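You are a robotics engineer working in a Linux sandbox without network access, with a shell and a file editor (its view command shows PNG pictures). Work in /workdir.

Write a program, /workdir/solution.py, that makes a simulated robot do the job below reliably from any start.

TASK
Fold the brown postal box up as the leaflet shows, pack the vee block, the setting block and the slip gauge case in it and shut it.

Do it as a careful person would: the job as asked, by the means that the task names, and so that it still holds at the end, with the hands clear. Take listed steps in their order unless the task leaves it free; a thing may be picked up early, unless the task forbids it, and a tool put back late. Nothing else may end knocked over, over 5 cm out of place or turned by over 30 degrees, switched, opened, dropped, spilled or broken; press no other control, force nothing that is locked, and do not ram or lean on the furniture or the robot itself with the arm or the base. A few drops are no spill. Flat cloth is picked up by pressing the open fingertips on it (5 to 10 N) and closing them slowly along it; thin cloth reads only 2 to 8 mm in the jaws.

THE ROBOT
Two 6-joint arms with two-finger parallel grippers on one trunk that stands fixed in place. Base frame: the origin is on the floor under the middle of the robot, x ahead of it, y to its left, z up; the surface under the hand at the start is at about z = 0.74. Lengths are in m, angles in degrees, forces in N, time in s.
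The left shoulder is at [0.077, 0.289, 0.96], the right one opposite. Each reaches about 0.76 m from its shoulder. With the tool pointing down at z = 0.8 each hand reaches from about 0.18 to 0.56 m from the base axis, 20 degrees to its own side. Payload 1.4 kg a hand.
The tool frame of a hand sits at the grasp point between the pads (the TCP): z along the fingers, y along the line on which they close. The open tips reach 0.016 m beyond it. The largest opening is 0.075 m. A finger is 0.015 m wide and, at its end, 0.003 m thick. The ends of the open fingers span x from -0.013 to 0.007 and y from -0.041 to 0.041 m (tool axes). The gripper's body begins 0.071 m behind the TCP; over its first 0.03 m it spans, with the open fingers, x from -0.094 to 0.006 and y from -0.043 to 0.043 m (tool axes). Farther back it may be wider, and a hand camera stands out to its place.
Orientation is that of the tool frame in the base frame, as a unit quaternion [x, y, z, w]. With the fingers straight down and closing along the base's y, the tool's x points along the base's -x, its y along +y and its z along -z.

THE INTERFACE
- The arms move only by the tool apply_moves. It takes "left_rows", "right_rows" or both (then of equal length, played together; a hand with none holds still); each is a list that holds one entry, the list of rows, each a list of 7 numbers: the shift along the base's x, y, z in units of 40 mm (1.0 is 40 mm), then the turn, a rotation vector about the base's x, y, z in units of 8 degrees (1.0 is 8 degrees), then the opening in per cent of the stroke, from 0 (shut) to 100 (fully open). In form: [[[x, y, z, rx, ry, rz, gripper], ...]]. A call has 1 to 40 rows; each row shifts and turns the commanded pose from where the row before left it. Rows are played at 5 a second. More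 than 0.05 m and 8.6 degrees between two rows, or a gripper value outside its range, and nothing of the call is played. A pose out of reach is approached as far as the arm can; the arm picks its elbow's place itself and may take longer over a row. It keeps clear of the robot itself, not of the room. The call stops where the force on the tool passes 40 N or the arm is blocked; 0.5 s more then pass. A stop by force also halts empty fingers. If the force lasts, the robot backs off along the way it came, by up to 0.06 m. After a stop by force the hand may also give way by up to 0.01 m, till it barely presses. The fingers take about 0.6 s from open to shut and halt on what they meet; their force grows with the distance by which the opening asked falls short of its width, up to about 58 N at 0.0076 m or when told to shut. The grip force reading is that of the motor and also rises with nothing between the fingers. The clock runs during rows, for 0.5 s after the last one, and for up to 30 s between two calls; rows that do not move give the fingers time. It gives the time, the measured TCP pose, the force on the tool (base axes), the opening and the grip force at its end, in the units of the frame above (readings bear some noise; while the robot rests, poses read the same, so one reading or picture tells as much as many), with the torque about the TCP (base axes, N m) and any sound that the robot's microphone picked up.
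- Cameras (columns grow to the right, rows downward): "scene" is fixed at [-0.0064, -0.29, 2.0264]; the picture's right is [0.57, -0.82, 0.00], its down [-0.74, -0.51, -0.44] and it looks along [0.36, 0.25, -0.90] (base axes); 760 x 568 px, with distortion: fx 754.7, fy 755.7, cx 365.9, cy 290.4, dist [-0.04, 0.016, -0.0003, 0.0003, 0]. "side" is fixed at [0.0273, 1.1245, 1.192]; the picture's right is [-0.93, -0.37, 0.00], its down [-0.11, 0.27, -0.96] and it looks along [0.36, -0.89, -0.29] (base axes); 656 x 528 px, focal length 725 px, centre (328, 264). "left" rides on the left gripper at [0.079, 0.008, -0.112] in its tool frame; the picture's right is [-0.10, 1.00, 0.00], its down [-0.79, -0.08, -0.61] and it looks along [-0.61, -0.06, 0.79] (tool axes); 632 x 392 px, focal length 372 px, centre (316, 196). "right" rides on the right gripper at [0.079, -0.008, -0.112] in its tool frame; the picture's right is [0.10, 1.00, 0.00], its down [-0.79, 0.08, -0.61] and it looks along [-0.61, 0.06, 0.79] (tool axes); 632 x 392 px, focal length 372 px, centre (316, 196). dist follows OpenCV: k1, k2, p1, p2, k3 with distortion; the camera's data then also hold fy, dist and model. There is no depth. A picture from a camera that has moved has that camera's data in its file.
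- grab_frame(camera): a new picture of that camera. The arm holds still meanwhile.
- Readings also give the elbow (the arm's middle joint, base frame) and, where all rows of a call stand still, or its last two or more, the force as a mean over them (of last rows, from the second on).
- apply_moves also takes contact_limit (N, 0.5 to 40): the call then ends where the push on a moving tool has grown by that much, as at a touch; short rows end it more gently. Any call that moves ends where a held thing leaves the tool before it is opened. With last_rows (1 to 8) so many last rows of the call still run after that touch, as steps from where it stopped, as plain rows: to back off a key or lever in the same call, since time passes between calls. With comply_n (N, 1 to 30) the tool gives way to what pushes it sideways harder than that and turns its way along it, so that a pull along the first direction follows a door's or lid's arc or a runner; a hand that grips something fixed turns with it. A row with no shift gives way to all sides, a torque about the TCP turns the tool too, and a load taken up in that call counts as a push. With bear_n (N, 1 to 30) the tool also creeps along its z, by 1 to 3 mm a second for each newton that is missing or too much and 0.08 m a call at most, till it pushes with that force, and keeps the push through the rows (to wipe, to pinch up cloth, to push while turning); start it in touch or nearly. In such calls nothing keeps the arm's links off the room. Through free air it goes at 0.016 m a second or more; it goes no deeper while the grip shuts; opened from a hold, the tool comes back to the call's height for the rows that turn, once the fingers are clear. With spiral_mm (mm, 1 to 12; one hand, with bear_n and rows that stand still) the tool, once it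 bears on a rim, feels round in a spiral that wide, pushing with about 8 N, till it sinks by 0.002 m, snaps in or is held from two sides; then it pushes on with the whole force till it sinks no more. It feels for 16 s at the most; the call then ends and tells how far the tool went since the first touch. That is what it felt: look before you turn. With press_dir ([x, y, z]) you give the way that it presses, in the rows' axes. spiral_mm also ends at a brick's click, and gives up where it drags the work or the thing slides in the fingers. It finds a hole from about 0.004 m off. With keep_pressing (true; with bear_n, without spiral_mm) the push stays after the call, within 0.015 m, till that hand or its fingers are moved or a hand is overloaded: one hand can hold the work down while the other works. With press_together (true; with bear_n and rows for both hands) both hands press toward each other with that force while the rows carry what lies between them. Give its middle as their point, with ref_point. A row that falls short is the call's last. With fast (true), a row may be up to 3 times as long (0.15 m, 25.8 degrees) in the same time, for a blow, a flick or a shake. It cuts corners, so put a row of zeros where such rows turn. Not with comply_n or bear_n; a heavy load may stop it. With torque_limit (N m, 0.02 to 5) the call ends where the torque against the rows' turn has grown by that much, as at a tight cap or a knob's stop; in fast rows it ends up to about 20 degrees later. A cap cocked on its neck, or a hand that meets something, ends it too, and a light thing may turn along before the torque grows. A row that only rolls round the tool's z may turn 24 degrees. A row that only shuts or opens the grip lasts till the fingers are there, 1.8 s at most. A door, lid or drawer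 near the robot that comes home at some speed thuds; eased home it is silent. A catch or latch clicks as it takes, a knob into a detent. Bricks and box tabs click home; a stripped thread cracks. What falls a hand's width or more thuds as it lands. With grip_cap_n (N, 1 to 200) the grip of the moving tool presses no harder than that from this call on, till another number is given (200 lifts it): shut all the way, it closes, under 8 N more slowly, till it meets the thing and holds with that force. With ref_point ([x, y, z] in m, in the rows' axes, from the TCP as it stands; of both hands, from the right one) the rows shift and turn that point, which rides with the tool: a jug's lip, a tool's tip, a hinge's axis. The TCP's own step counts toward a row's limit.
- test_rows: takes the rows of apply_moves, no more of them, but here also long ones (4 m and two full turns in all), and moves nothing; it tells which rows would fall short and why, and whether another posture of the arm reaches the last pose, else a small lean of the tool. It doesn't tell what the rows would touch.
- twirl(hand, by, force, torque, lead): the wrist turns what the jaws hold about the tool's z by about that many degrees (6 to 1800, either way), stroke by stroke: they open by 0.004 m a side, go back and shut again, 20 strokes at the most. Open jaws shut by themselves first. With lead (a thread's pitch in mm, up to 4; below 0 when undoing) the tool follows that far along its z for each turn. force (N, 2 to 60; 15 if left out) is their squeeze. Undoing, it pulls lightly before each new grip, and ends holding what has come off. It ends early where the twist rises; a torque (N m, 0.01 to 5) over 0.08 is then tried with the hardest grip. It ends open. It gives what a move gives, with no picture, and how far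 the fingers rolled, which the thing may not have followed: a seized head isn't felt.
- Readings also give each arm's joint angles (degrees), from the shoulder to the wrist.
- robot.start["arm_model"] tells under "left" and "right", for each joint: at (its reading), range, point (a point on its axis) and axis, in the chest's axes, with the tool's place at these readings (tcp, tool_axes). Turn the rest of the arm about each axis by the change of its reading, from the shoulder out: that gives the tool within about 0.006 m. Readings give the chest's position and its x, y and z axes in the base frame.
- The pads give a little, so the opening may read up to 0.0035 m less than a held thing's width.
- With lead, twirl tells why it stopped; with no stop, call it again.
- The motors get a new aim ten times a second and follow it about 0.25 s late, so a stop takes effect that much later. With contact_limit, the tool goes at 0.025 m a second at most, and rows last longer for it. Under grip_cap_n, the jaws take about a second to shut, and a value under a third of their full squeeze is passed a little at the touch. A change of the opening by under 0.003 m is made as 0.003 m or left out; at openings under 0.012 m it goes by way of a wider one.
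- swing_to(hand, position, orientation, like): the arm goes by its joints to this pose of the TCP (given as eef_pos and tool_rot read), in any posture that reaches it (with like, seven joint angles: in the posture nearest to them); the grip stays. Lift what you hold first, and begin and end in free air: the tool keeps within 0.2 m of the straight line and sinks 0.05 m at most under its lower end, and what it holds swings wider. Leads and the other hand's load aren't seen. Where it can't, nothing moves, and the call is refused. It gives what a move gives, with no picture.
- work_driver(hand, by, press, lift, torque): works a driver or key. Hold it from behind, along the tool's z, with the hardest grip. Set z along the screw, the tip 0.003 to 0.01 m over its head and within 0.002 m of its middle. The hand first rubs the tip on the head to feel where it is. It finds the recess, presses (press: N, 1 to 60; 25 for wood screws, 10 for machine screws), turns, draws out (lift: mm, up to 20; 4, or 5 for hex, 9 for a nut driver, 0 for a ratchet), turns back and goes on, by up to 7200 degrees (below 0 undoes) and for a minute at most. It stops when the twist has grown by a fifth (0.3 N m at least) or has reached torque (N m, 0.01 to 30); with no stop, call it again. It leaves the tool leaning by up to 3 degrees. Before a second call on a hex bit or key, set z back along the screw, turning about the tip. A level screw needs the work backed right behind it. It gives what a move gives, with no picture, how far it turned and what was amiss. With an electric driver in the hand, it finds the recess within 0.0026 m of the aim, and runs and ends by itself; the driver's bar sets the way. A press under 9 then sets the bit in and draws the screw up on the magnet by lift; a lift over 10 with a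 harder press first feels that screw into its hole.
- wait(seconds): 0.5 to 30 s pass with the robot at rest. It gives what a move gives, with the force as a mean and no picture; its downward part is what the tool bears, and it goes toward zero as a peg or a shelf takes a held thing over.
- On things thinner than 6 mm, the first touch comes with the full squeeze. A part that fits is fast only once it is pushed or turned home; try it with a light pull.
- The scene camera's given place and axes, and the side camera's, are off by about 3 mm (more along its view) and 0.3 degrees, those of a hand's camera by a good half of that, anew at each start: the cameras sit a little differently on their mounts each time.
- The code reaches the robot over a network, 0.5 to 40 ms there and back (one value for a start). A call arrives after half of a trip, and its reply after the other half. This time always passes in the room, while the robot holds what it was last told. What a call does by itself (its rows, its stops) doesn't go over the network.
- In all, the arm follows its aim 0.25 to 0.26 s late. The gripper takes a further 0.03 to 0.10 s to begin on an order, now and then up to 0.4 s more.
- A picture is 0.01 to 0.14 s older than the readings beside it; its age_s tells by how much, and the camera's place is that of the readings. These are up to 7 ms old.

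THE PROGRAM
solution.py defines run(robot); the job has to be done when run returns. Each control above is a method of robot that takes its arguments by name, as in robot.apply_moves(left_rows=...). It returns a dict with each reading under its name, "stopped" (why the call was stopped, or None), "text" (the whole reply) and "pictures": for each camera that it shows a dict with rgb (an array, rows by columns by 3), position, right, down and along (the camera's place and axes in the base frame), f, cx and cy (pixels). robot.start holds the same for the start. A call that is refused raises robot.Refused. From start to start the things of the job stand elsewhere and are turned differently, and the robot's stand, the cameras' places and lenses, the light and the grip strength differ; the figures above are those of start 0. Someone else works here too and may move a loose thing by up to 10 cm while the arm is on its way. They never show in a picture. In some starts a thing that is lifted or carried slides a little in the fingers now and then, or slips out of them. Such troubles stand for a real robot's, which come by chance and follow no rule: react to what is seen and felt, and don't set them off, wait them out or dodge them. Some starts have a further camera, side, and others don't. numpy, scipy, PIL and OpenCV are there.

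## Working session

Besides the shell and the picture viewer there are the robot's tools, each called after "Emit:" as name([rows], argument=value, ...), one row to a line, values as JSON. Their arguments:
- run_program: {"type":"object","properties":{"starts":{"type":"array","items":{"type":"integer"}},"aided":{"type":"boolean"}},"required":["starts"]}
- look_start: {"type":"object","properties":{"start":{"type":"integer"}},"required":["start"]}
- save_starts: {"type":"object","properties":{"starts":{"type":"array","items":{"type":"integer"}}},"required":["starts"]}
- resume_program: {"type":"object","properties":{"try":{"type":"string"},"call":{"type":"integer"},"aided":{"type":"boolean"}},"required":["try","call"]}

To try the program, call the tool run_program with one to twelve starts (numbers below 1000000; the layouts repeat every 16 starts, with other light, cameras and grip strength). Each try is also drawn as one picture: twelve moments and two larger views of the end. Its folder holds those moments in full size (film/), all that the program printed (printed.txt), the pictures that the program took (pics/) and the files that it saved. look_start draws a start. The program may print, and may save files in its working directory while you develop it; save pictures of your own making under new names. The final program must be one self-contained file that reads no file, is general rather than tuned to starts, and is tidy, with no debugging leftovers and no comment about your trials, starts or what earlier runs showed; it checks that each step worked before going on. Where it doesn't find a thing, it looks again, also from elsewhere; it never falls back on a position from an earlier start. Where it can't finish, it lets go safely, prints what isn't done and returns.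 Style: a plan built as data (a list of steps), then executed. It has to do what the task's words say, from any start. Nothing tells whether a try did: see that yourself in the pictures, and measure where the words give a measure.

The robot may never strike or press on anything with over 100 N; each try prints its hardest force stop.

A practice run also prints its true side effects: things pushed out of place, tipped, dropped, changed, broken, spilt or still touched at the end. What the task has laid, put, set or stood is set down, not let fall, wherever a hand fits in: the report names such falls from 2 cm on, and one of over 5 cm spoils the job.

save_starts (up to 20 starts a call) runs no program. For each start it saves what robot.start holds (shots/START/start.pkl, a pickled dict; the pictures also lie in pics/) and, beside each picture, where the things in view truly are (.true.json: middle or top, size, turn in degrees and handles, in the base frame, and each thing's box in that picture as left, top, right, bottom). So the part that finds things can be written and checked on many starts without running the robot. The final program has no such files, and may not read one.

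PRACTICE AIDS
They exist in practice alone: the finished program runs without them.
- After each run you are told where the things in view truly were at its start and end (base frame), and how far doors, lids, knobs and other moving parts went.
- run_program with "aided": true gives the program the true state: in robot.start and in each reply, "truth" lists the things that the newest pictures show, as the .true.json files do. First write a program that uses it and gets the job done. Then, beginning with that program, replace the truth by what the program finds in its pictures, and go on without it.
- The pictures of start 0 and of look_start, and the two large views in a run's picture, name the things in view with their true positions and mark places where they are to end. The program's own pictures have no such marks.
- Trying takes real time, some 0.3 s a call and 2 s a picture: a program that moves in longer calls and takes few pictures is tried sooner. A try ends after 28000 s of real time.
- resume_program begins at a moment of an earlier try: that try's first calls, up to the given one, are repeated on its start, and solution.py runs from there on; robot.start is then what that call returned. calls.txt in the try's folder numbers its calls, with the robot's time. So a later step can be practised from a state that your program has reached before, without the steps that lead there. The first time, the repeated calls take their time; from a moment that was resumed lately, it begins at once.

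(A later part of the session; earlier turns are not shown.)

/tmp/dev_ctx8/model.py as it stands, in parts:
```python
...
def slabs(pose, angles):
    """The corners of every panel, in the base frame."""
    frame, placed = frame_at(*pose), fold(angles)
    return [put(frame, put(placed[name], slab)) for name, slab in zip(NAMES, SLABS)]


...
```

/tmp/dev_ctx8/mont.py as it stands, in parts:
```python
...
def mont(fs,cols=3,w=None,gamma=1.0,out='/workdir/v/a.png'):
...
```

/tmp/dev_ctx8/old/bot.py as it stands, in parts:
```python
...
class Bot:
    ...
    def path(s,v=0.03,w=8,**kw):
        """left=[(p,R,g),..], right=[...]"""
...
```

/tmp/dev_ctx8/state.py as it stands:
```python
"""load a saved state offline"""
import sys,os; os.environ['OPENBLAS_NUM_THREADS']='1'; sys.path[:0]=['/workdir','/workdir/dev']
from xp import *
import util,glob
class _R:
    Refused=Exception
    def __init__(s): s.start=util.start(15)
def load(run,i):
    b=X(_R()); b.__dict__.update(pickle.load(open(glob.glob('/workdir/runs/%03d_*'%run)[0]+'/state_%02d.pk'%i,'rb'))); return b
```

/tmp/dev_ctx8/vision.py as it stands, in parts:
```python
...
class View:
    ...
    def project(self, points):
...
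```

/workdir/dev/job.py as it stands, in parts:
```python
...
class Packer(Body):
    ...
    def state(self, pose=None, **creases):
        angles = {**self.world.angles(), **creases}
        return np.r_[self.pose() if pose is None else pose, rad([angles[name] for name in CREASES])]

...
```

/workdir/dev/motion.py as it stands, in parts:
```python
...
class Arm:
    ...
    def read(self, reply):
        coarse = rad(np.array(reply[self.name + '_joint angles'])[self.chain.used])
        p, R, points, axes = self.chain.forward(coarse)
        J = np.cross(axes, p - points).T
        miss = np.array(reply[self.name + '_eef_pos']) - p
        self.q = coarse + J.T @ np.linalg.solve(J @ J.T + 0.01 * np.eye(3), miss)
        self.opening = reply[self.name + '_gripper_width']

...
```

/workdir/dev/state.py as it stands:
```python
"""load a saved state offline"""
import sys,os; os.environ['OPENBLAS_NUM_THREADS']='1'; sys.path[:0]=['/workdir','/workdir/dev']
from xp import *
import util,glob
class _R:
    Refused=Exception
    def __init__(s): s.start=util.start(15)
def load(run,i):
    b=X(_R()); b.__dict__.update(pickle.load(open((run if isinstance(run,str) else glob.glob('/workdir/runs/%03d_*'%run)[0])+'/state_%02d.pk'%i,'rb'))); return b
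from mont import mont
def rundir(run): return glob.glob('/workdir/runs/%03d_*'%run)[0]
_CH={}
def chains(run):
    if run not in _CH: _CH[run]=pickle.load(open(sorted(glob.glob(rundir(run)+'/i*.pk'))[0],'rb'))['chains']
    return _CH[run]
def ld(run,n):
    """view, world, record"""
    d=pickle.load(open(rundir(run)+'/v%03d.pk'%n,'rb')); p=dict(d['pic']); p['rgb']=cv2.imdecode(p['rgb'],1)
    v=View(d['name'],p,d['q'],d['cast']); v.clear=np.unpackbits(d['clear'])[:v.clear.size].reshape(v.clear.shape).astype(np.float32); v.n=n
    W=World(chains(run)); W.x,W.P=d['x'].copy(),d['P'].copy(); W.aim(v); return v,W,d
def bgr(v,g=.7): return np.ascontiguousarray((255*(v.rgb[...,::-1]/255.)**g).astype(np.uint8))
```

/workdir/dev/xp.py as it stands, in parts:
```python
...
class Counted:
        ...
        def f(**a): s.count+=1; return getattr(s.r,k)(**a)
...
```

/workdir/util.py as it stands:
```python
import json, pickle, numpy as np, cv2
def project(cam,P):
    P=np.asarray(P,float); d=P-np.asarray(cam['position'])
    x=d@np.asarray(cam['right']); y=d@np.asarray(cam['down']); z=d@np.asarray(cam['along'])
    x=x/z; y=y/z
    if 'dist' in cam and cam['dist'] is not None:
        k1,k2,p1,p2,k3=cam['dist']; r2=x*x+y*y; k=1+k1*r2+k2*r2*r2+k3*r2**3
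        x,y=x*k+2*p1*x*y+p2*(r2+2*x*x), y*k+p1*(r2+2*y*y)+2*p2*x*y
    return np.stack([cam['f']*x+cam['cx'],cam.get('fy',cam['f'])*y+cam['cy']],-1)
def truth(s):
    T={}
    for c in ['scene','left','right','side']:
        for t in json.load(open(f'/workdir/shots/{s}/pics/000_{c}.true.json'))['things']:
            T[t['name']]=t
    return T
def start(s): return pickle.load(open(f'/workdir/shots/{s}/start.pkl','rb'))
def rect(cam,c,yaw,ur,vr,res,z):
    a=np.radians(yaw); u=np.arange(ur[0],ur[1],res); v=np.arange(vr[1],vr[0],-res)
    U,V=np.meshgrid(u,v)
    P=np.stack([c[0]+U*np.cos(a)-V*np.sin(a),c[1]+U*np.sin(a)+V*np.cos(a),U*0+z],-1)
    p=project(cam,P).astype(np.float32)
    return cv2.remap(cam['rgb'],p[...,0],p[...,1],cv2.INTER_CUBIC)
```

```bash
cd /workdir; cat dev/moves.py
```

```text
from motion import *


def hand_axes(fingers, camera_side):
    z = unit(fingers)
    x = unit(np.array(camera_side, float) - z * (z @ camera_side))
    return np.c_[x, cross_matrix(z) @ x, z]


def pose(tip, R, opening, finger=0, **how):
    """A key from lengths in mm; with `finger` (+1 or -1 along the tool's y) the place is that finger's tip."""
    return Key((np.array(tip, float) - R[:, 1] * finger * opening / 2) / 1000, R, opening / 1000, **how)


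def on_panel(name, angles, out, along=0.0, above=0.0):
    """A point (mm) given from the middle of a panel's crease, and the panel's axes: out, along, above."""
    middle, way = HINGES[name]
    R, t = panel_frame(name, angles)
    axes = R @ np.c_[cross_matrix(UP) @ way, way, UP]
    return (R @ middle + t) * 1000 + axes @ [out, along, above], axes


def pinch(name, angles, out, along, slant, camera, opening, above=0.0, roll=0.0, **how):
    """The fingers on both faces of a panel, pointing at its crease but for the slant."""
    tip, axes = on_panel(name, angles, out, along, above)
    c, s = math.cos(rad(slant)), math.sin(rad(slant))
    R = about(axes[:, 1], roll) @ hand_axes(axes @ [-c, s, 0], axes @ [s, c, 0] * camera)
    return pose(tip, R, opening, **how)


def variants(way, **choices):
    return [way(**dict(zip(choices, values))) for values in product(*choices.values())]


def pins(us, vs, best, force):
    """Press the blank onto the table with the shut fingers, near the line along which it will be pushed."""
    def way(spot, lean, yaw):
        down = pose((*spot, 3), spin(rad([*lean, 0])) @ Rz(yaw) @ DOWN, 0, push=-force * UP)
        return 0.2 * np.hypot(*lean) + 0.08 * math.dist(spot, best), [down.but(shift=(0, 0, 50)), down.but(shift=(0, 0, 4)), down]
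    return variants(way, spot=product(us, vs), lean=product((-22, 0, 22), repeat=2), yaw=range(0, 360, 45))


def flicks(name, length, places, leans, now, stages):
    """Push on a panel's edge, towards its crease, and carry it up by friction through stages of
    (angles, distance from the crease, force)."""
    out, along = on_panel(name, {}, 0)[1].T[:2]
    force, height = stages[0][2], on_panel(name, now, length)[0][2]
    under = min(height - 3, 10) if height > 8 else 1.5
    stages = [stage for stage in stages[:-3] if on_panel(name, stage[0], length)[0][2] > height + 5] + stages[-3:]

    def way(place, tilt, camera, lean):
        R = about(out, tilt) @ about(np.cross(UP, out), lean) @ hand_axes(-UP, camera * along)

        def at(angles, s, inward, down=-1.0, above=-under, **how):
            return pose(on_panel(name, angles, s, place, above)[0], R, 60, np.sign(R[:, 1] @ out), push=-inward * out - down * UP, **how)
        if height > 8:
            near, *meet = at(now, length + 10, 0, 0), at(now, length, force, 0, pace=0.6)
        else:
            near, *meet = (at({}, length + 8, 0, 2, pace=0.5), at({}, length, force, 3, pace=0.6, pause=2), at({}, length, 3, 9, pause=2),
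                           at({}, length, force, 3, note='feel'), at({}, length, force, 0))
        clear = at(*stages[-3][:2], 0, 0, -22)
        return 0.4 * abs(tilt) + 0.3 * abs(lean - leans[0]) + 0.05 * abs(place), [
            near.but(shift=45 * UP), near.but(shift=8 * UP, note='settle'), near, *meet,
            *[at(*stage, pace=0.6) for stage in stages[:-1]], at(*stages[-1], above=-1.5, pause=4), clear, clear.but(shift=35 * UP)]
    return variants(way, place=places, tilt=(-20, -12, -6, 0, 6, 12, 20), camera=(-1, 1), lean=leans)


def lifts(ear, angles):
    length, place = 49 if 'front' in ear else 47.2, -4 * np.sign(HINGES[ear][0][0] * HINGES[ear][1][0])
    return flicks(ear, length, [place], (7, 14), angles, [({ear: a}, length - inset, force) for a, inset, force in (
        (13, 0, 6), (26, 0, 6), (42, 1, 5), (60, 5, 2.8), (80, 11, 1.8), (112, 13, 1.4))])


def wall(front, top, inner):
    return {'front': front, 'top': top, 'inner': inner}


def raises(angles):
    return flicks('inner', 35.6, (-12, 0, 12), (16, 10), angles, [(wall(front, bend, bend), out, force) for front, bend, out, force in (
        (18, 6, 35.6, 5), (35, 10, 35.6, 4.5), (52, 10, 33, 3.5), (72, 10, 28, 3.5), (90, 10, 22, 3.5))])


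def ajar(angle):
    """The back and the lid when the lid has come up that far from flat."""
    back = min(0.58 * angle, 90)
    return {'back': back, 'lid': angle - back}


def hoists(angles):
    return flicks('flap', 30.2, (-40, 0, 40), (20, 12), angles, [({'back': back, 'lid': lid}, out, force) for back, lid, out, force in (
        (16, 10, 30, 2), (26, 24, 26, 2), (36, 34, 20, 1.5), (50, 42, 15, 1.3), (70, 48, 12, 1.3))])


def hauls(ear, angles):
    """Stand a side up by its lifted ear, and turn the ear back so that it won't prop the side."""
    side = PANELS[ear][0]
    outward = np.sign(HINGES[ear][0][0] * HINGES[ear][1][0])
    first, (hinge, axis) = angles[side], HINGES[side]

    def way(start, end, camera, bend):
        def at(a, e, slant, torque=0.0, g=0, above=0, **how):
            key = pinch(ear, {ear: e, side: a}, 24, 5 * outward, -slant * outward, camera, g, above, **how)
            swing = np.cross(axis, key.tip - hinge)
            return key._replace(tip=key.tip + 0.008 * key.R[:, 2], push=torque * swing / (swing @ swing))
        wide, last = at(first, bend, start, 0, 50, -10), at(65, -5, end, 0, 36, pause=1)
        return 0.08 * abs(start - 30) + 0.08 * abs(end - 60) + 0.1 * abs(bend - 65), [
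            wide.but(back=45), wide, at(first, bend, start, 0, 24, pace=0.4), at(first, bend, start, pause=2, note='pinched'),
            at(first + 30, bend - 5, (2 * start + end) / 3, 0.16), at(first / 2 + 60, bend - 20, (start + 2 * end) / 3, 0.16),
            at(88, 10, end, 0.12), at(105, -50, end, 0.12, pause=3), at(65, -5, end), last, last.but(back=45)]
    return variants(way, start=(-10, 10, 30), end=(60, 75, 90, 105), camera=(-1, 1), bend=(60, 75))


def lifted(angles, by):
    """The creases when the lid has been pushed up by so many degrees."""
    back = min(angles['back'] + 0.58 * by, 90)
    return {**angles, 'back': back, 'lid': angles['back'] + angles['lid'] + by - back}


def lid_grasps(upper):
    """Slants and camera sides that keep the fingers' broad side off the lid."""
    if not upper:
        return list(product((-30, -15, 0, 15, 30), (-1, 1)))
    return [(-upper * slant, upper) for slant in (30, 45, 60, 75, 90)] + [(-upper * slant, -upper) for slant in (25, 40, 55)]


def rolls(name, angles):
    """Pinch a wing or the flap of the raised lid and roll it in."""
    now, upper = angles['back'] + angles['lid'], np.sign(HINGES[name][1][1])

    def way(along, grasp, early, lifts, top):
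        at = lambda by, a, g=0, **how: pinch(name, {**lifted(angles, by), name: a}, 17, along, *grasp, g, squeeze=45, **how)
        (first, last), start, rest = lifts, angles[name] + early, 0.5 * top
        grip = at(first, start, pause=2, note='pinched')

        def behind(by, gap, opening, **how):
            tip, axes = on_panel(name, lifted(angles, by), 17, along, -gap - early / 5)
            return pose(tip, grip.R, opening, -np.sign(grip.R[:, 1] @ axes[:, 2]), **how)
        wide, free = behind(0, 15, 60), at(max(last, 20 - now) if last < 0 else 0.6 * last, rest, 30, pause=1)._replace(R=at(last, rest).R)
        return 0.1 * early + 0.2 * (140 - top) + 0.05 * abs(first - 15), [
            wide.but(back=45), wide, behind(first, 2, 40), behind(first, 2, 16, pace=0.3), grip,
            *[at(*both) for both in np.linspace((first, start), (last, top), 5)[1:-1]],
            at(last, top, pause=4), at(last, (top + rest) / 2), at(last, rest), at(last, rest, 20), free, free.but(back=45)]
    if name == 'flap':
        return variants(way, along=(-30, 0, 30), grasp=lid_grasps(upper), early=(20, 35),
                        lifts=[(6, 8 - now), (6, 25 - now)], top=(110, 125, 140))
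    return variants(way, along=[38 * upper], grasp=lid_grasps(upper), early=(15, 30, 45), lifts=[(by, by) for by in (8, 20, 35)], top=(120, 140))


def presses(spot, force, lean=15):
    """Press straight down on a place with the shut fingers."""
    def way(lean, yaw):
        down = pose(spot, spin(rad([*lean, 0])) @ Rz(yaw) @ DOWN, 0, push=-force * UP, pause=3)
        return 0.3 * np.hypot(*lean), [down.but(shift=45 * UP), down.but(shift=6 * UP, note='settle'), down.but(), down, down.but(), down.but(shift=45 * UP)]
    return variants(way, lean=list(product((-lean, 0, lean), repeat=2)), yaw=(90, 270))


def crimps(ear, angles):
    """Sweep an ear round with one finger while the other keeps outside the side, then squeeze the two flat together."""
    hinge, axes = on_panel(ear, {PANELS[ear][0]: 90}, 0)
    out, inward = axes[:, 0], axes[:, 2]
    now = rad(angles[ear])

    def way(lean, tilt):
        R = about(out, lean) @ about(np.cross(UP, out), tilt) @ hand_axes(-UP, -out)

        def at(beyond, within, opening, push=(0, 0), **how):
            return pose(hinge - 5 * UP + beyond * out + within * inward, R, opening, np.sign(R[:, 1] @ inward),
                        push=push[0] * out + push[1] * inward, squeeze=8, **how)
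        first = at(36, min(47 * math.sin(now) - 22, 0), 14)
        free, last = at(20, 20, 34, pause=1), at(-40, 12, 24).but(shift=6 * UP)
        return 0.3 * abs(lean) + 0.2 * abs(tilt), [
            first.but(back=50), first, at(36, 0, 14, (0, 1)), at(28, 16, 30, (-1, 1)), at(8, 26, 42, (-1.5, 0)),
            at(-18, 22, 36, (-1.5, -1), pace=0.7), at(-24, 12, 18, (-1, 0), pace=0.4), at(-24, 5, 0, (-1, 0), pause=5),
            at(-24, 18, 30, pace=0.5), at(0, 24, 38), free, free.but(back=32), last.but(back=26), last,
            last.but(shift=10.5 * inward, push=3.5 * inward, pause=2), last, last.but(back=45)]
    return variants(way, lean=(-12, 0, 12), tilt=(-30, -15, 0, 15, 30))


def strokes(angles, stages, ending):
    """Lead the inner wall with one finger through stages of (front, top, inner, lean, force inwards, force down)."""
    def way(tilt, camera, leaning):
        upright = Ry(tilt) @ hand_axes(-UP, (camera, 0, 0))

        def at(front, top, inner, lean=1, inward=0, down=0, above=-2):
            tip, R = on_panel('inner', wall(front, top, inner), 26, 0, above)[0], Rx(lean * leaning) @ upright
            opening = 50 if lean > 0.6 else tip[1] + 73 + (80 - inner) / 4
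            return pose(tip, R, opening, np.sign(R[1, 1]), push=np.array([0, inward, -down]), pace=0.5, pause=1)
        first = at(angles['front'], angles['top'], angles['inner'], above=-18)
        return 0.3 * abs(tilt) + 0.2 * (16 - leaning), [first.but(back=40), first, *[at(*stage) for stage in stages], *ending(at, upright)]
    return variants(way, tilt=(-24, -12, 0, 12, 24), camera=(-1, 1), leaning=(8, 16))


def bends(angles):
    """Stand the front up and bend its top over onto the ears."""
    return strokes(angles, [(70, 8, 5, 1, 2, 0), (90, 16, 12, 1, 5, 1), (90, 32, 19, 1, 5, 3), (90, 45, 27, 1, 2, 5.5),
                            (88, 80, 20, 0.8, -1.5, 9), (88, 90, 25, 0.8, -2, 14), (88, 90, 25, 0.8, -2, 14), (80, 75, 10, 1, 0, 2)],
                   lambda at, R: [at(60, 57, 2, above=-20), at(60, 57, 2, above=-20).but(back=40)])


def tucks(angles):
    """Roll the inner wall down over the ears, drawing it outwards meanwhile, and squeeze it home."""
    def ending(at, R):
        home = pose((0, -68.2, 20), R, 0, squeeze=13)
        return [home.but(14, pace=0.25, pause=2, squeeze=40), home.but(pause=5, squeeze=40), home.but(push=-10 * UP, pace=0.5, pause=2),
                home.but(back=-6, push=-20 * UP, pace=0.5, pause=2), home.but(12, back=-6, push=-12 * UP, pause=2),
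                home.but(30, back=-6, pause=1), home.but(30, back=50)]
    top, inner = angles['top'], angles['inner']
    return strokes(angles, [(70, top + 8, inner + 5, 1, 2, 3), (90, top + 20, inner + 10, 0.7, 2, 6), (86, 78, 40, 0.5, -4, 9),
                            (87, 92, 50, 0.2, -4, 7), (90, 90, 70, 0, -2, 6)], ending)


def steers(angles, handles, frames, down):
    """Pinch the box by a standing side or ear and take it through frames, bearing down on it."""
    def way(name, along, slant, camera, steep):
        place = along if 'side' in name else 5 * np.sign(HINGES[name][0][0] * HINGES[name][1][0])

        def at(opening, **how):
            return pinch(name, {**angles, name: min(angles[name] + steep, 90)}, 18 if 'side' in name else 24, place, slant, camera,
                         opening, squeeze=45 if down else 30, **how)
        last = at(30, pause=1).within(frames[-1])
        return 0.1 * abs(slant) + 0.1 * steep, [
            at(40).but(back=45), at(40), at(0, pause=2, note='pinched'),
            *[at(0).within(frame)._replace(push=-down * UP) for frame in frames], at(0, pause=1).within(frames[-1]), last, last.but(back=45)]
    return variants(way, name=handles, along=(-35, 0, 35), slant=range(-45, 46, 15), camera=(-1, 1), steep=(5, 20))


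def slides(angles, handles, now, goal):
    """Slide the box from one (x, y, yaw) to another."""
    return steers(angles, handles, [relative(frame_at(*place), frame_at(*now)) for place in np.linspace(now, goal, 5)[1:]], 0)


def rocks(crease, by, angles):
    """Rock the tray over a crease and back, so that the table bends up the panel beyond it."""
    return steers(angles, ['side-', 'side+'], [bend(crease, -by * s) for s in (0.25, 0.5, 0.75, 1, 1, 1, 0.75, 0.5, 0.25, 0)], 5)


def rakes(name, length, anchor, top, angles):
    """Press one finger on the card inside a standing panel, and with the other bend the panel over to `top` degrees."""
    out, along = on_panel(name, {}, 0)[1].T[:2]
    raised = [{key: s * angles[key] for key in ('back', 'lid')} for s in ((1, 0.6, 0.3, 0) if 'wing' in name else (0,))]
    hold, first = min(length - 4, 0.6 * anchor), min(anchor, 60 - length * math.cos(rad(angles[name])))

    def way(place, tilt, camera):
        def at(lean, opening, down=0, inward=0, state={}, above=1.5, anchor=anchor, **how):
            R = about(out, tilt) @ about(np.cross(UP, out), -lean) @ hand_axes(-UP, camera * along)
            tip = on_panel(name, state, -anchor, place, 1.5)[0] + (above - 1.5) * UP
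            return pose(tip, R, opening, -np.sign(R[:, 1] @ out), push=-down * UP - inward * out, **how)

        def over(angle, **how):
            span = anchor + hold * np.exp(1j * rad(angle))
            return at(deg(np.angle(span)), abs(span), 12 + angle / 11, angle / 25 - 2, **how)
        near = [at(6, 75, state=state, above=7, anchor=first) for state in raised]
        clear = [at(18, 75, state=state, above=8) for state in raised[::-1]]
        return 0.3 * abs(tilt) + 0.05 * abs(place), [
            near[0].but(shift=45 * UP), *near, near[-1].but(note='settle'), at(6, 75, above=6), at(6, 75, above=0), at(6, 75, 18),
            at(18, 0.95 * anchor + 0.5 * length, 20, 1, pace=0.6), over(95, pace=0.5), over(120, pace=0.2),
            *[over(angle, pace=0.4, pause=1) for angle in range(135, top, 15)], over(top, pause=4), over(top - 20),
            at(26, 70, 16, pace=0.3, pause=2), *clear, clear[-1].but(shift=45 * UP)]
    return variants(way, place=(-20, 0, 20), tilt=(-24, -12, 0, 12, 24), camera=(-1, 1))


def hands_over(item, start, goal, rise):
    """Take an item that lies at one frame and set it down at another, `rise` mm above the table on the way."""
    def way(camera, lean, turn):
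        R = Ry(camera * lean) @ hand_axes(-UP, (camera, 0, 0))
        low = pose((8 * R[0, 2], 0, 4 + 6 * abs(R[0, 2])), R, 0, squeeze=50)
        end = (goal[0] @ Rz(turn), goal[1])
        swing, loose = unspin(end[0] @ start[0].T), min(item.size[0], item.size[1] + 3) + 7
        gate = end[1] + unit(start[1] - end[1]) * min(0.16, 0.8 * math.dist(start[1], end[1]))
        if rise > 40 and gate[1] > 0.07:
            gate = np.array([math.copysign(0.16, gate[0]), 0.07, 0])

        def high(share, place, **how):
            return low.but(shift=rise * UP, push=item.weight * UP, **how).within((spin(share * swing) @ start[0], place * [1, 1, 0]))
        take = [low.but(75, back=75, shift=15 * R[:, 0] + 10 * UP), low.but(72, shift=28 * UP, note='settle'), low.but(loose + 16), low.but(pause=4, note='gripped')]
        leave = [low.but(push=-2 * UP, pace=0.5, pause=1, note='set_down'), low.but(loose, pause=3), low.but(loose, shift=80 * UP)]
        return 0.15 * abs(lean - 5), [
            *[key.within(start) for key in take], high(0, start[1], note='trim'), high(0.5, (start[1] + gate) / 2),
            high(1, gate, note='trim'), high(1, end[1], note='trim'), *[key.within(end) for key in leave]]
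    return variants(way, camera=(-1, 1), lean=range(-20, 46, 5), turn=(0, 180))


def packs(item, start):
    return hands_over(item, start, (np.eye(3), np.array([*item.slot, 1000 * CARD]) / 1000), 48)


def draws(place, height, shift, force):
    """Press on top of a thing with the shut fingers and draw it along the table."""
    pull = unit([*shift, 0]) * 0.55 * force - force * UP

    def way(heading, lean, roll):
        R = Rz(heading) @ Ry(lean) @ Rz(roll) @ DOWN
        on, there = pose((*place, height + 1), R, 0), (*shift, 0)
        return 0.1 * lean, [
            on.but(shift=60 * UP), on.but(shift=8 * UP, note='settle'), on.but(shift=-2 * UP), on.but(push=-force * UP), on.but(push=pull),
            on.but(shift=there, push=pull, pace=0.7, pause=3), on.but(shift=there, push=-force * UP), on.but(shift=there),
            on.but(shift=there + 60 * UP)]
    return variants(way, heading=range(0, 360, 20), lean=(0, 20, 40, 55, 68), roll=range(0, 360, 90))


def shuts(angles):
    """Stroke the lid over so that the back wall leads, draw the flap in with the other finger, and press the lid home."""
    back, lid = angles['back'], angles['lid']
    stages = [(85, 5, 120), (90, 15, 118), (90, 30, 115), (90, 45, 112, 0.8), (90, 58, 110, 0.6)] if lid < 30 else [
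        (back + 8, lid + 2, 62), (75, max(lid, 56), 64), (88, 60, 76, 0.8), (90, 64, 92, 0.6)]

    def way(camera, tilt, leaning, place):
        def at(spot, lean, opening=0, push=(0, 0), **how):
            R = Rx(-lean) @ Ry(tilt) @ hand_axes(-UP, (camera, 0, 0))
            return pose((place, *spot[-2:]), R, opening, np.sign(R[1, 1]), push=np.array([0.0, *push]), squeeze=10, **how)

        def behind(back, lid, out, share=1.0, gap=4, **how):
            return at(on_panel('lid', {'back': back, 'lid': lid}, out, 0, -gap)[0], share * leaning, **how)

        def hook(back, gap, **how):
            key = behind(back, lid, 135, 0.8, 1.5, **how)
            return key._replace(tip=key.tip + 0.024 * key.R[:, 2] + [0, gap / 1000, 0])
        first, *rise = [behind(back, lid, stages[0][2], gap=25)] if back + lid > 75 else [
            hook(back, 22), *[hook(angle, 0, push=(-1, 0)) for angle in np.linspace(back, 80 - lid, 4)]]
        return 0.3 * abs(tilt) + 0.2 * (40 - leaning) + 0.05 * abs(place), [
            first.but(back=40), first, *rise, *[behind(*stage, pace=0.6) for stage in stages], at((-28, 82), 14, 0, (-0.5, -1)),
            at((-28, 82), 12, 52, (-0.5, -1), pause=2), at((-28, 82), -8, 50, (-0.5, -1), pace=0.5, pause=1),
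            at((-28, 82), -16, 40, (0, -1), pace=0.4), at((-28, 82), -24, 32, (0.5, -1), pace=0.4),
            at((-26, 82), -30, 26, (2, -1), pace=0.4, pause=2), at((-28, 55), -28, 26, (2, -2), pace=0.4, pause=2),
            at((-30, 54), -14, 32, (0, -2), pace=0.5), at((-30, 52), 12, 40, (0, -2), pause=1),
            at((-30, 43), 10, 40, (0, -3), pace=0.5, pause=2), at((-30, 60), 10, 40), at((0, 140), 10, 40)]
    return variants(way, camera=(-1, 1), tilt=(-24, -12, 0, 12, 24), leaning=(30, 40), place=(-30, 0, 30))


def gazes(target, distance, roll):
    """Point a hand's camera at a place (base frame), with the hand rolled about that far."""
    def way(pitch, yaw, extra):
        R = Rz(yaw) @ Ry(-pitch) @ Rz(roll + extra) @ DOWN
        tip = target - R @ (np.array([-0.35, 0, 0.93]) * distance + [0.079, 0, -0.112 - TIP])
        return 0.1 * (abs(pitch - 10) + abs(extra)), [Key(tip, R, STROKE)]
    return variants(way, pitch=range(-10, 61, 10), yaw=range(-45, 46, 15), extra=(-20, 0, 20))
```

```bash
cd /workdir; cat dev/job.py
```

```text
from moves import *

SPOT = np.array([0.40, 0.07])
HANDY = (0.52, -0.12, 0.4)
SEARCH = [(0.55, -0.2), (0.6, 0.05), (0.4, -0.3), (0.7, -0.3), (0.4, 0.1), (0.45, 0.35)]


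def cheapest(cost, places, count):
    """The indices of so many cheap places, not too near each other."""
    for _ in range(count):
        i = cost.argmin()
        yield i
        cost = cost + 4 * np.exp(-np.square(places - places[i]).sum(1) / 3)
        cost[i] = np.inf


class Packer(Body):
    """Keeps track of the box and the items, and brings them where the hands can work on them."""

    def __init__(self, robot):
        super().__init__(robot)
        self.leaflet, self.places, self.packed, self.ready = None, {}, set(), False

    def pose(self):
        return self.world.x[self.world.at['box']].copy()

    def loose(self):
        return [name for name in ITEMS if name not in self.packed]

    def gaze(self, hand, place, roll=0, distance=0.3):
        here = relative((np.eye(3), np.zeros(3)), self.world.box())
        options = gazes(np.r_[place, TABLE_Z], distance, roll)
        choice = self.choose([(cost, [key.within(here)]) for cost, (key,) in options], hands=[hand])
        if choice.room > 0:
            self.travel(hand, options[choice.index][1][0])
        return self.view(hand)

    def survey(self):
        """Find the table, the leaflet, the blank and the items, and learn the arms' errors from views of the blank."""
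        views = [self.view('scene', self.robot.start)] if self.reply is self.robot.start else []
        for hand in sorted(HANDS, key=lambda hand: -abs(self.measured(hand).tip[1])):
            self.park(hand)
        views += [self.view(camera) for camera in ('scene', *HANDS)]
        for view in views[-2:]:
            self.world.fit_mount(view)
        self.map_room(views)
        pose = find_blank(views, self.table)
        if pose is None:
            raise Trouble('the blank is not in sight')
        self.world.reset(self.world.at['box'], pose, [0.008, 0.008, rad(3)])
        self.world.fit(views[-3])
        for hand in HANDS:
            for roll in (-50, 50, 0):
                views.append(self.gaze(hand, self.pose()[:2], roll))
                self.world.fit(views[-1])
            self.park(hand)
        self.map_room(views)
        self.locate(*ITEMS)
        self.ready = True

    def map_room(self, views):
        for view in views:
            self.world.aim(view)
        self.table = find_table(views)
        self.leaflet = find_leaflet(views, self.table)
        self.avoid(self.places)

    def avoid(self, names):
        """Keep the arms off the leaflet and these items."""
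        self.blocks = {name: (*frame_at(*self.places[name]), ITEMS[name].bounds()) for name in names}
        if self.leaflet:
            self.blocks['leaflet'] = self.leaflet

    def spot_items(self, view, names):
        """Note where the view shows these items on the table, and tell which it shows."""
        for solid in slabs(self.pose(), self.world.angles()) + [block_corners(*self.leaflet)] * bool(self.leaflet):
            view.hide(solid)
        found = find_items(view, names, lambda place: inside(self.table, place) > -0.01)
        self.places.update({name: pose for name, (_, pose) in found.items()})
        return set(found)

    def locate(self, *names):
        seen = self.spot_items(self.view('scene'), self.loose())
        for place in [self.places[name][:2] for name in names if name in self.places and name not in seen] + SEARCH:
            if seen >= set(names):
                break
            hand = 'left' if place[1] > 0.06 else 'right'
            self.park(other(hand))
            seen |= self.spot_items(self.gaze(hand, place), self.loose())
        self.avoid(self.places)
        self.park_both()
        if not seen >= set(names):
            raise Trouble(f'the {(set(names) - seen).pop()} is not in sight')

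    def park_both(self):
        for hand in HANDS:
            self.park(hand)

    def inspect(self, before, after):
        """Measure the box after work that was to take it from one state to another."""
        raise NotImplementedError

    def sight(self, hand, item=None):
        """Look from close by, and check that the box or the item is still where it was."""
        view = self.view(hand)
        if item is None:
            self.world.loosen(0.001, 0.5)
            self.world.fit(view)
            return
        was, period = self.places[item], ITEMS[item].period()
        if item not in self.spot_items(view, self.loose()):
            raise Trouble(f'the {item} is gone from its place')
        now = self.places[item]
        now[2] -= period * round((now[2] - was[2]) / period)
        if math.dist(now[:2], was[:2]) > 0.02 or abs(now[2] - was[2]) > rad(12):
            raise Trouble(f'the {item} has been moved')

    def work(self, ways, choice, item=None, outcome=None):
        """Hold the box if the choice asks for it, look, and do the thing; `ways` gives the options for the state as known."""
        if choice.room <= 0:
            raise Trouble('the hands have no room')
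        hand, idle = choice.hand, other(choice.hand)
        if choice.hold:
            self.travel(idle, choice.hold[0].within(self.world.box()))
            self.perform(idle, choice.hold[1:])
        self.travel(hand, ways()[choice.index][1][0].within(self.world.box()))
        self.sight(hand, item)
        self.perform(hand, ways()[choice.index][1])
        if outcome is not None:
            self.world.x[:len(outcome)] = outcome
        self.park(hand)
        if choice.hold:
            self.perform(idle, choice.hold[-2::-1])
            self.park(idle)

    def let_go(self):
        """Put down what is held, and take both hands clear."""
        for hand in [hand for hand in (self.mover, other(self.mover)) if self.arms[hand].key is not LOOKOUTS[hand]]:
            with suppress(Trouble):
                if self.laden == hand and self.arms[hand].opening > 0.03:
                    here = self.measured(hand)
                    q = self.joints(hand, [here.but(shift=-depth * UP) for depth in range(0, 70, 4)])[0]
                    self.play(hand, [(angles, 0) for angles in q], contact_limit=8)
            self.laden = None
            with suppress(Trouble):
                here = self.measured(hand).but(min(1000 * self.arms[hand].opening + 14, 75), pause=3)
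                self.follow(hand, [here, here.but(back=30, shift=25 * UP)])
            with suppress(Trouble):
                self.park(hand)
        self.park_both()

    def state(self, pose=None, **creases):
        angles = {**self.world.angles(), **creases}
        return np.r_[self.pose() if pose is None else pose, rad([angles[name] for name in CREASES])]

    def strain(self, poses):
        """How badly places suit the box: by overhang, and by nearness to the chest, the items and the leaflet."""
        def at(points):
            turned = (points[:, 0] + 1j * points[:, 1]) * np.exp(1j * poses[:, 2:])
            return np.stack([turned.real + poses[:, :1], turned.imag + poses[:, 1:2], points[:, 2] + 0 * turned.real], -1)
        corners = at(np.vstack(slabs((0, 0, 0), self.world.angles())))
        base, ears = (inside(self.table, at(SLABS[0] * scale)[..., :2]).min(1) for scale in (1, [1.3, 1.7, 1]))
        cost = 30 * ramp(base, 0.015, -0.07) + 6 * ramp(ears, 0.025, -0.06) + 20 * ramp(block_gaps(CHEST, corners).min(1), 0.005, 0)
        placed = fold(self.world.angles())
        edges = at(np.array([put(placed[NAMES[i]], point) for i, point in zip(EDGE_PANEL[::4], EDGE_POINT[::4])]) + TABLE_Z * UP)
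        for name in self.loose():
            cost += 3 * ramp(np.linalg.norm(edges[..., :2] - self.places[name][:2], axis=-1).min(1), 0.085, 0.06)
        if self.leaflet:
            R, t, bounds = self.leaflet
            gap = block_gaps(bounds, (edges - t) @ R).min(1)
            cost += 3 * ramp(gap, 0.06, 0.025) + 30 * ramp(gap, 0.025, 0)
        return cost

    def station(self, yaws, judge, heeded=ITEMS):
        """Bring the box where `judge` finds the hands room, turned near one of these yaws. Returns the choice there."""
        for moves in range(5):
            now, angles = self.pose(), self.world.angles()
            handles = [name for name in ('side-', 'side+') if angles[name] > 40] or [
                name for name in CREASES if 'ear' in name and angles[name] > 45]
            turn = min((rad(yaw) - wrap(now[2] - rad(45)) - rad(45) for yaw in yaws), key=abs) if handles else 0
            far = abs(turn) > rad(95)
            goal = now[2] + (turn / 2 if far else turn)
            poses = np.vstack([now, list(product(SPOT[0] + np.arange(-4, 9, 2) / 100, SPOT[1] + np.arange(-14, 13, 2) / 100,
                                                 goal + rad(np.arange(-32, 33, 8) if handles else [0])))])
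            scale = np.array([0.02, 0.04, rad(7)])
            cost = np.abs((poses - [*SPOT, goal]) / scale).sum(1) + self.strain(poses)
            cost[0] += 99 if far else -3 - 3 * moves
            tried = []
            for i in cheapest(cost, poses / scale, 10):
                self.avoid(heeded if i == 0 else ())
                choice = judge(frame_at(*poses[i]))
                tried.append((9 if far else choice.room * (1 if i else 5 if moves else 2), i, choice))
                if tried[-1][0] >= 5:
                    break
            _, i, choice = max(tried)
            self.avoid(self.places)
            if i == 0:
                return choice
            self.move_box(poses[i], handles)
        raise Trouble('the box finds no place to be worked on')

    def move_box(self, goal, handles):
        now = self.pose()
        sweep = np.linspace(now, goal, 12)
        self.clear(sweep)
        if handles:
            def ways():
                return slides(self.world.angles(), handles, self.pose(), goal)
        else:
            def ways():
                return draws((0, 30), 2, 1000 * relative(frame_at(*goal), self.world.box())[1][:2], 6)
        before, after = self.state(), self.state(goal)
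        self.work(ways, self.choose(ways()), outcome=after)
        self.inspect(before, after)

    def distances(self, sweep, points):
        """How far points on the table are from the box at any of these places."""
        placed = fold({**self.world.angles(), **ajar(0)})
        points = np.c_[points, np.full(len(points), TABLE_Z)]
        return np.min([panel_gaps(placed, (points - t) @ R) for R, t in (frame_at(*pose) for pose in sweep)], axis=0)

    def clear(self, sweep):
        """Set aside the items that the box would come near."""
        later = [(*SPOT, yaw) for yaw in rad(np.arange(-60, 31, 15))]
        for moved in range(8):
            self.locate(*self.loose())
            near = [name for name in self.loose()
                    if self.distances(sweep, block_corners(*self.blocks[name])[:, :2]).min() < 0.03 - 0.003 * moved]
            if not near:
                return
            try:
                self.set_aside(min(near, key=lambda name: self.places[name][1]), sweep, later, 6)
            except Trouble:
                self.let_go()
        raise Trouble('the items stay in the way')

    def refuges(self, name, foot, sweep, later, need):
        """Places for an item, the best first, each with the height at which to carry it there."""
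        start, points = self.places[name][:2], GROUND[::4, 60::4].reshape(-1, 3)[:, :2]
        points = points[(inside(self.table, points) > 0.045) & (np.abs(np.linalg.norm(points - foot, axis=1) - 0.47) < 0.18)]
        others = np.array([place[:2] for key, place in self.places.items() if key != name])
        between = np.linspace(start + 0 * points, points, 9)[1:]
        passing = np.linalg.norm(between[..., None, :] - others, axis=-1).min(-1)
        crossing = self.distances([self.pose()], between.reshape(-1, 2)).reshape(passing.shape).min(0)
        way = np.linalg.norm(points - start, axis=1)
        cost = (need * ramp(np.linalg.norm(points - foot, axis=1), 0.49, 0.68) + 6 * ramp(inside(self.table, points), 0.075, 0.04)
                + 45 * ramp(self.distances(sweep, points), 0.09, 0) + 12 * ramp(self.distances(later, points), 0.1, 0)
                + 30 * ramp(passing[-1], 0.1, 0.04) + 4 * ramp(passing.min(0), 0.08, 0.05) + 10 * ramp(crossing, 0.03, 0)
                + way / 0.08 + 2 * self.failures * ramp(way, 0.06, 0))
        if self.leaflet:
            R, t, bounds = self.leaflet
            above = np.concatenate([np.insert(between, 2, TABLE_Z + height, -1) for height in (0, 0.12)])
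            cost += 40 * ramp(block_gaps(bounds, (above - t) @ R).min(0), 0.1, 0.02)
        for i in cheapest(cost, points / 0.03, 8):
            yield (*points[i], math.atan2(*(points[i] - foot)[::-1])), 48 if crossing[i] < 0.03 else 33 if passing[:, i].min() < 0.078 else 8

    def set_aside(self, name, sweep, later, need):
        """Take an item clear of the box's sweeps and of the other items, and within easy reach as far as there is need."""
        def local(pose):
            return relative(frame_at(*pose), self.world.box())

        def by_grip(goal, rise):
            return hands_over(ITEMS[name], local(self.places[name]), local(goal), rise)

        def by_touch(goal, _):
            here, there = (1000 * local(pose)[1][:2] for pose in (self.places[name], goal))
            return draws(here, ITEMS[name].size[2], there - here, 13)
        self.avoid(set(self.places) - {name})
        for foot in sorted((arm.chain.foot[:2] for arm in self.arms.values()), key=partial(math.dist, self.places[name][:2] - [0, 0.1])):
            for ways in (partial(how, *refuge) for refuge in self.refuges(name, foot, sweep, later, need) for how in (by_grip, by_touch)):
                choice = self.choose(ways(), touch=())
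                if choice.room >= 3:
                    return self.work(ways, choice, name)
        raise Trouble(f'the {name} is out of reach')


class Survey(NamedTuple):
    what: str
    tries: int = 2

    def done(self, packer):
        return packer.ready

    def do(self, packer):
        packer.survey()


class Fold(NamedTuple):
    """Work on creases: how, with the box turned how, held where, the angles that it leaves, and those that it must."""
    what: str
    ways: Callable
    yaws: tuple
    pin: Callable
    leaves: dict
    needs: Callable
    lying: dict = {}
    tries: int = 4

    def done(self, packer):
        return self.needs(packer.world.angles())

    def do(self, packer):
        def ways():
            return self.ways(packer.world.angles())
        holds = self.pin and self.pin()
        choice = packer.station(self.yaws, lambda frame: packer.choose(ways(), holds, frame=frame, angles=self.lying))
        before, after = packer.state(), packer.state(**self.leaves)
        packer.work(ways, choice, outcome=after)
        packer.inspect(before, after)


class Lock(Fold):
    def done(self, packer):
        return packer.heard.count('click') >= 2 and super().done(packer)


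class Pack(NamedTuple):
    what: str
    name: str
    yaws: tuple
    tries: int = 8

    def done(self, packer):
        return self.name in packer.packed

    def do(self, packer):
        def ways():
            return packs(ITEMS[self.name], relative(frame_at(*packer.places[self.name]), packer.world.box()))

        def judge(frame):
            return min(packer.choose(options, frame=frame, angles=ajar(0), touch=touch) for options, touch in (
                (shuts(packer.world.angles()), NAMES), (packs(ITEMS['slip gauge case'], relative(frame_at(*HANDY), frame)), ())))
        if not (packer.packed or packer.failures):
            packer.station(self.yaws, judge, ())
        packer.locate(self.name)
        packer.avoid(set(packer.places) - {self.name})
        choice = packer.choose(ways(), touch=())
        if choice.room < 3:
            return packer.set_aside(self.name, [packer.pose()], [packer.pose()], 30)
        packer.work(ways, choice, self.name)
        packer.inspect(packer.state(), packer.state())
        packer.check_packed(self.name)


def side_steps(ear):
    side, (u, v) = PANELS[ear][0], np.sign(HINGES[ear][0][:2])
    ears = [name for name in CREASES if PANELS[name][0] == side]
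    yaws = (-55, 125)
    return [
        Fold(f'lift the {ear}', partial(lifts, ear), yaws,
             partial(pins, u * np.r_[30, 60, 100], -v * np.r_[20, 55, 95], (97 * u, -50 * v), 20),
             {ear: 66}, lambda a: a[ear] > 45 or a[side] > 35),
        Fold(f'haul the {side} up', partial(hauls, ear), yaws, partial(pins, (0, -40 * u), (-50, 0, 50), (-40 * u, 60 * v), 22),
             {ear: -7, side: 53}, lambda a: a[side] > 35 and a[ear] < 15),
        Fold(f'fold the {side} over', partial(rakes, side, 38, 44, 145), yaws, None, {side: 72}, lambda a: a[side] > 62),
        Fold(f'crease the {side}', partial(rakes, side, 38, 58, 175), yaws, None,
             {side: 89, **dict.fromkeys(ears, -25)}, lambda a: a[side] > 82)]


def ear_step(ear, yaw):
    u, v = np.sign(HINGES[ear][0][:2])
    return Fold(f'turn the {ear} in', partial(crimps, ear), (yaw,), partial(pins, -u * np.r_[0, 25, 50], -v * np.r_[35, 10, -15], (0, 0), 12),
                {ear: 87}, lambda a: a[ear] > 79)


PIN_BACK = partial(pins, (-20, 0, 20), (15, 30, 45), (0, 25), 16)
PIN_FRONT = partial(pins, (-30, 0, 30), (-35, -10), (0, -10), 14)
PLAN = [
    Survey('find the blank and the items'),
    *side_steps('back ear-'),
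    *side_steps('front ear+'),
    ear_step('back ear-', -35),
    ear_step('back ear+', -30),
    ear_step('front ear-', 24),
    ear_step('front ear+', 24),
    Fold('bend the front up', partial(rocks, 'front', 50), (15,), None, {'front': 15}, lambda a: a['front'] > 7),
    Fold('raise the front', raises, (15,), PIN_BACK, wall(47, 3, 0), lambda a: a['front'] > 30),
    Fold('bend its top over', bends, (15,), PIN_BACK, wall(53, 55, 5), lambda a: a['top'] + a['inner'] > 40, wall(90, 90, 90)),
    Fold('roll the inner wall over', tucks, (15,), PIN_BACK, wall(89, 80, 98), lambda a: a['top'] + a['inner'] > 155, wall(90, 90, 90)),
    Lock('press its tabs home', lambda a: presses((0, -68, 42), 25), (15,), None, {**wall(89, 89, 90), 'side-': 90, 'side+': 90},
         lambda a: a['front'] > 80),
    Fold('bend the back up', partial(rocks, 'back', 60), (15,), None, {'back': 20}, lambda a: a['back'] > 7),
    Fold('raise the back and the lid', hoists, (18,), PIN_FRONT, ajar(47), lambda a: a['back'] + a['lid'] > 30),
    *[Fold(f'turn the {wing} in', partial(rolls, wing), (20,), PIN_FRONT, {wing: 68}, lambda a, wing=wing: a[wing] > 45, ajar(0))
      for wing in ('wing-', 'wing+')],
    Fold('turn the flap in', partial(rolls, 'flap'), (15,), None, {'flap': 70, 'back': 10, 'lid': 19}, lambda a: a['flap'] > 48, ajar(0)),
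    *[Fold(f'crease the {wing}', partial(rakes, wing, 30, 43, 175), (15,), None, {wing: 94}, lambda a, wing=wing: a[wing] > 86, ajar(0))
      for wing in ('wing-', 'wing+')],
    *[Pack(f'pack the {name}', name, (-14,)) for name in ITEMS],
    Fold('shut the lid', shuts, (-14,), None, {'back': 88, 'lid': 93, 'flap': 85}, lambda a: a['back'] > 80 and a['back'] + a['lid'] > 175, ajar(0)),
]


def execute(packer, plan):
    """Do each step until it is seen to be done. Returns the steps that are left."""
    for i, step in enumerate(plan):
        for packer.failures in range(step.tries):
            if step.done(packer):
                break
            try:
                step.do(packer)
            except Trouble as trouble:
                print(f'{step.what}: {trouble}')
                packer.let_go()
                packer.inspect(packer.state(), packer.state(**getattr(step, 'leaves', {})))
        if not step.done(packer):
            return plan[i:]
    return []
```

```bash
cd /workdir; python3 - <<'E'
import re
s=open('dev/state.py').read()
s=s.replace("""def rundir(run): return glob.glob('/workdir/runs/%03d_*'%run)[0]""","""def rundir(run):
    if isinstance(run,tuple): return '/workdir/runs/%03d_start%d'%run
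    return run if isinstance(run,str) else glob.glob('/workdir/runs/%03d_*'%run)[0]""")
s=s.replace("(run if isinstance(run,str) else glob.glob('/workdir/runs/%03d_*'%run)[0])+","rundir(run)+")
s+='''def insp(run,n): return pickle.load(open(rundir(run)+'/i%03d.pk'%n,'rb'))
def insps(run): return [int(f[-6:-3]) for f in sorted(glob.glob(rundir(run)+'/i*.pk'))]
'''
open('dev/state.py','w').write(s)
E
for d in runs/07[0-9]* runs/08*; do echo $d $(ls $d/i*.pk 2>/dev/null | wc -l); done | awk '$2>0' | tr '\n' ';'; df -h /workdir | tail -1; du -sh runs; grep -E '^[0-9]+ |=> ' runs/087_start13/log.txt | cut -c1-110 | sed 's/ t=.*//' | paste -sd' ' | cut -c1-4500
```

```text
runs/070_start15 19;runs/071_start15 1;runs/074_start15 1;runs/075_start15 1;runs/076_start15 4;runs/077_start15 1;runs/078_start15 1;runs/080_start15 4;runs/081_start15 1;runs/082_start15 2;runs/083_start15 2;runs/084_start15 22;runs/085_start15 6;runs/086_start15 2;runs/087_start0 40;runs/087_start13 38;runs/087_start2 25;runs/087_start6 17;/dev/vda        252G  3.7G   78G   5% /
2.0G	runs
0 find the blank and the items      => i18 box(2,1,1) peak 10 0 find the blank and the items  1 lift the back ear-      => i73 box(3,1,1) peak 10 1 lift the back ear-      => i86 box(4,0,-1) peak 9     => i90 box(0,0,0) be-=63 peak 25 2 haul the side- up      => i98 box(-2,2,0) peak 9     => i102 box(1,-1,0) s-=52 be-=-7 peak 27 3 fold the side- over      => i106 box(0,0,0) s-=70 peak 14 4 crease the side-      => i110 box(4,0,0) s-=90 fe-=-36 be-=-15 peak 26 5 lift the front ear+      => i114 box(1,1,1) fe+=34 peak 25 5 lift the front ear+      => i118 box(0,0,0) fe+=63 peak 25 6 haul the side+ up      => i122 box(0,0,0) s+=52 fe+=-6 peak 27 7 fold the side+ over      => i126 box(-1,0,0) s+=71 peak 15 8 crease the side+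      => i130 box(-1,0,0) s+=91 fe+=-14 be+=-37 peak 25 9 turn the back ear- in      => i134 box(0,0,0) be-=84 peak 17 10 turn the back ear+ in      => i142 box(0,0,-1) peak 9     => i146 box(-1,2,1) be+=79 peak 18 11 turn the front ear- in      => i154 box(3,-6,-1) peak 8     => i158 box(0,0,0) fe-=82 peak 17 12 turn the front ear+ in      => i162 box(0,0,0) fe+=85 peak 17 13 bend the front up      => i166 box(1,-5,0) fr=18 peak 7 14 raise the front      => i170 box(1,-1,0) fr=45 peak 23 15 bend its top over      => i174 box(-1,0,0) s-=90 fe-=86 fr=48 tp=54 in=22 peak 21 16 roll the inner wall over      => i178 box(1,-1,0) fr=52 tp=25 in=14 peak 21 16 roll the inner wall over      => i182 box(1,-1,0) fe-=90 fr=89 tp=80 in=99 peak 22 18 bend the back up      => i186 box(6,-3,0) bk=17 peak 9 19 raise the back and the lid      => i190 box(0,1,0) be+=83 bk=39 peak 21 20 turn the wing- in      => i194 box(20,-4,8) fl=-2 w-=56 peak 19 21 turn the wing+ in      => i202 box(2,-5,0) peak 10     => i206 box(0,0,0) w+=71 peak 18 22 turn the flap in      => i210 box(12,17,5) bk=34 fl=66 peak 5 23 crease the wing-      => i214 box(0,0,0) w-=94 peak 21 24 crease the wing+      => i218 box(0,0,0) w+=94 peak 25 25 pack the vee block      => i226 box(1,4,1) peak 10     => i232 box(0,0,0) peak 11 26 pack the setting block      => i238 box(0,0,0) peak 9 26 pack the setting block      => i244 box(0,0,0) peak 14 27 pack the slip gauge case      => i250 box(0,0,0) peak 11 28 shut the lid      => i254 box(0,1,0) be-=89 be+=89 bk=87 lid=94 fl=86 peak 9
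```

```bash
cd /workdir; cat > /tmp/a.py <<'E'
import sys; sys.path.insert(0,'/workdir/dev')
from state import *
def crop(v,W,x,size=(420,300),im=None):
    p=v.project(np.vstack(slabs(x[:3],dict(zip(CREASES,deg(x[3:]))))))
    c=(p.min(0)+p.max(0))/2; s=max((p.max(0)-p.min(0))/size)*1.1
    M=np.array([[1/s,0,size[0]/2-c[0]/s],[0,1/s,size[1]/2-c[1]/s]])
    return cv2.warpAffine(bgr(v) if im is None else im,M,size,flags=cv2.INTER_CUBIC)
if __name__=='__main__':
  ims=[]
  run=(87,13)
  for n in (114,162,178):
    I=insp(run,n)
    for k in I['views']:
        v,W,d=ld(run,k); ims.append(crop(v,W,I['true']))
  mont(ims,3)
E
python3 /tmp/a.py; sed -n '/^def crop/,/return cv2/p' /tmp/a.py >> dev/state.py
```

```text
(no output)
```

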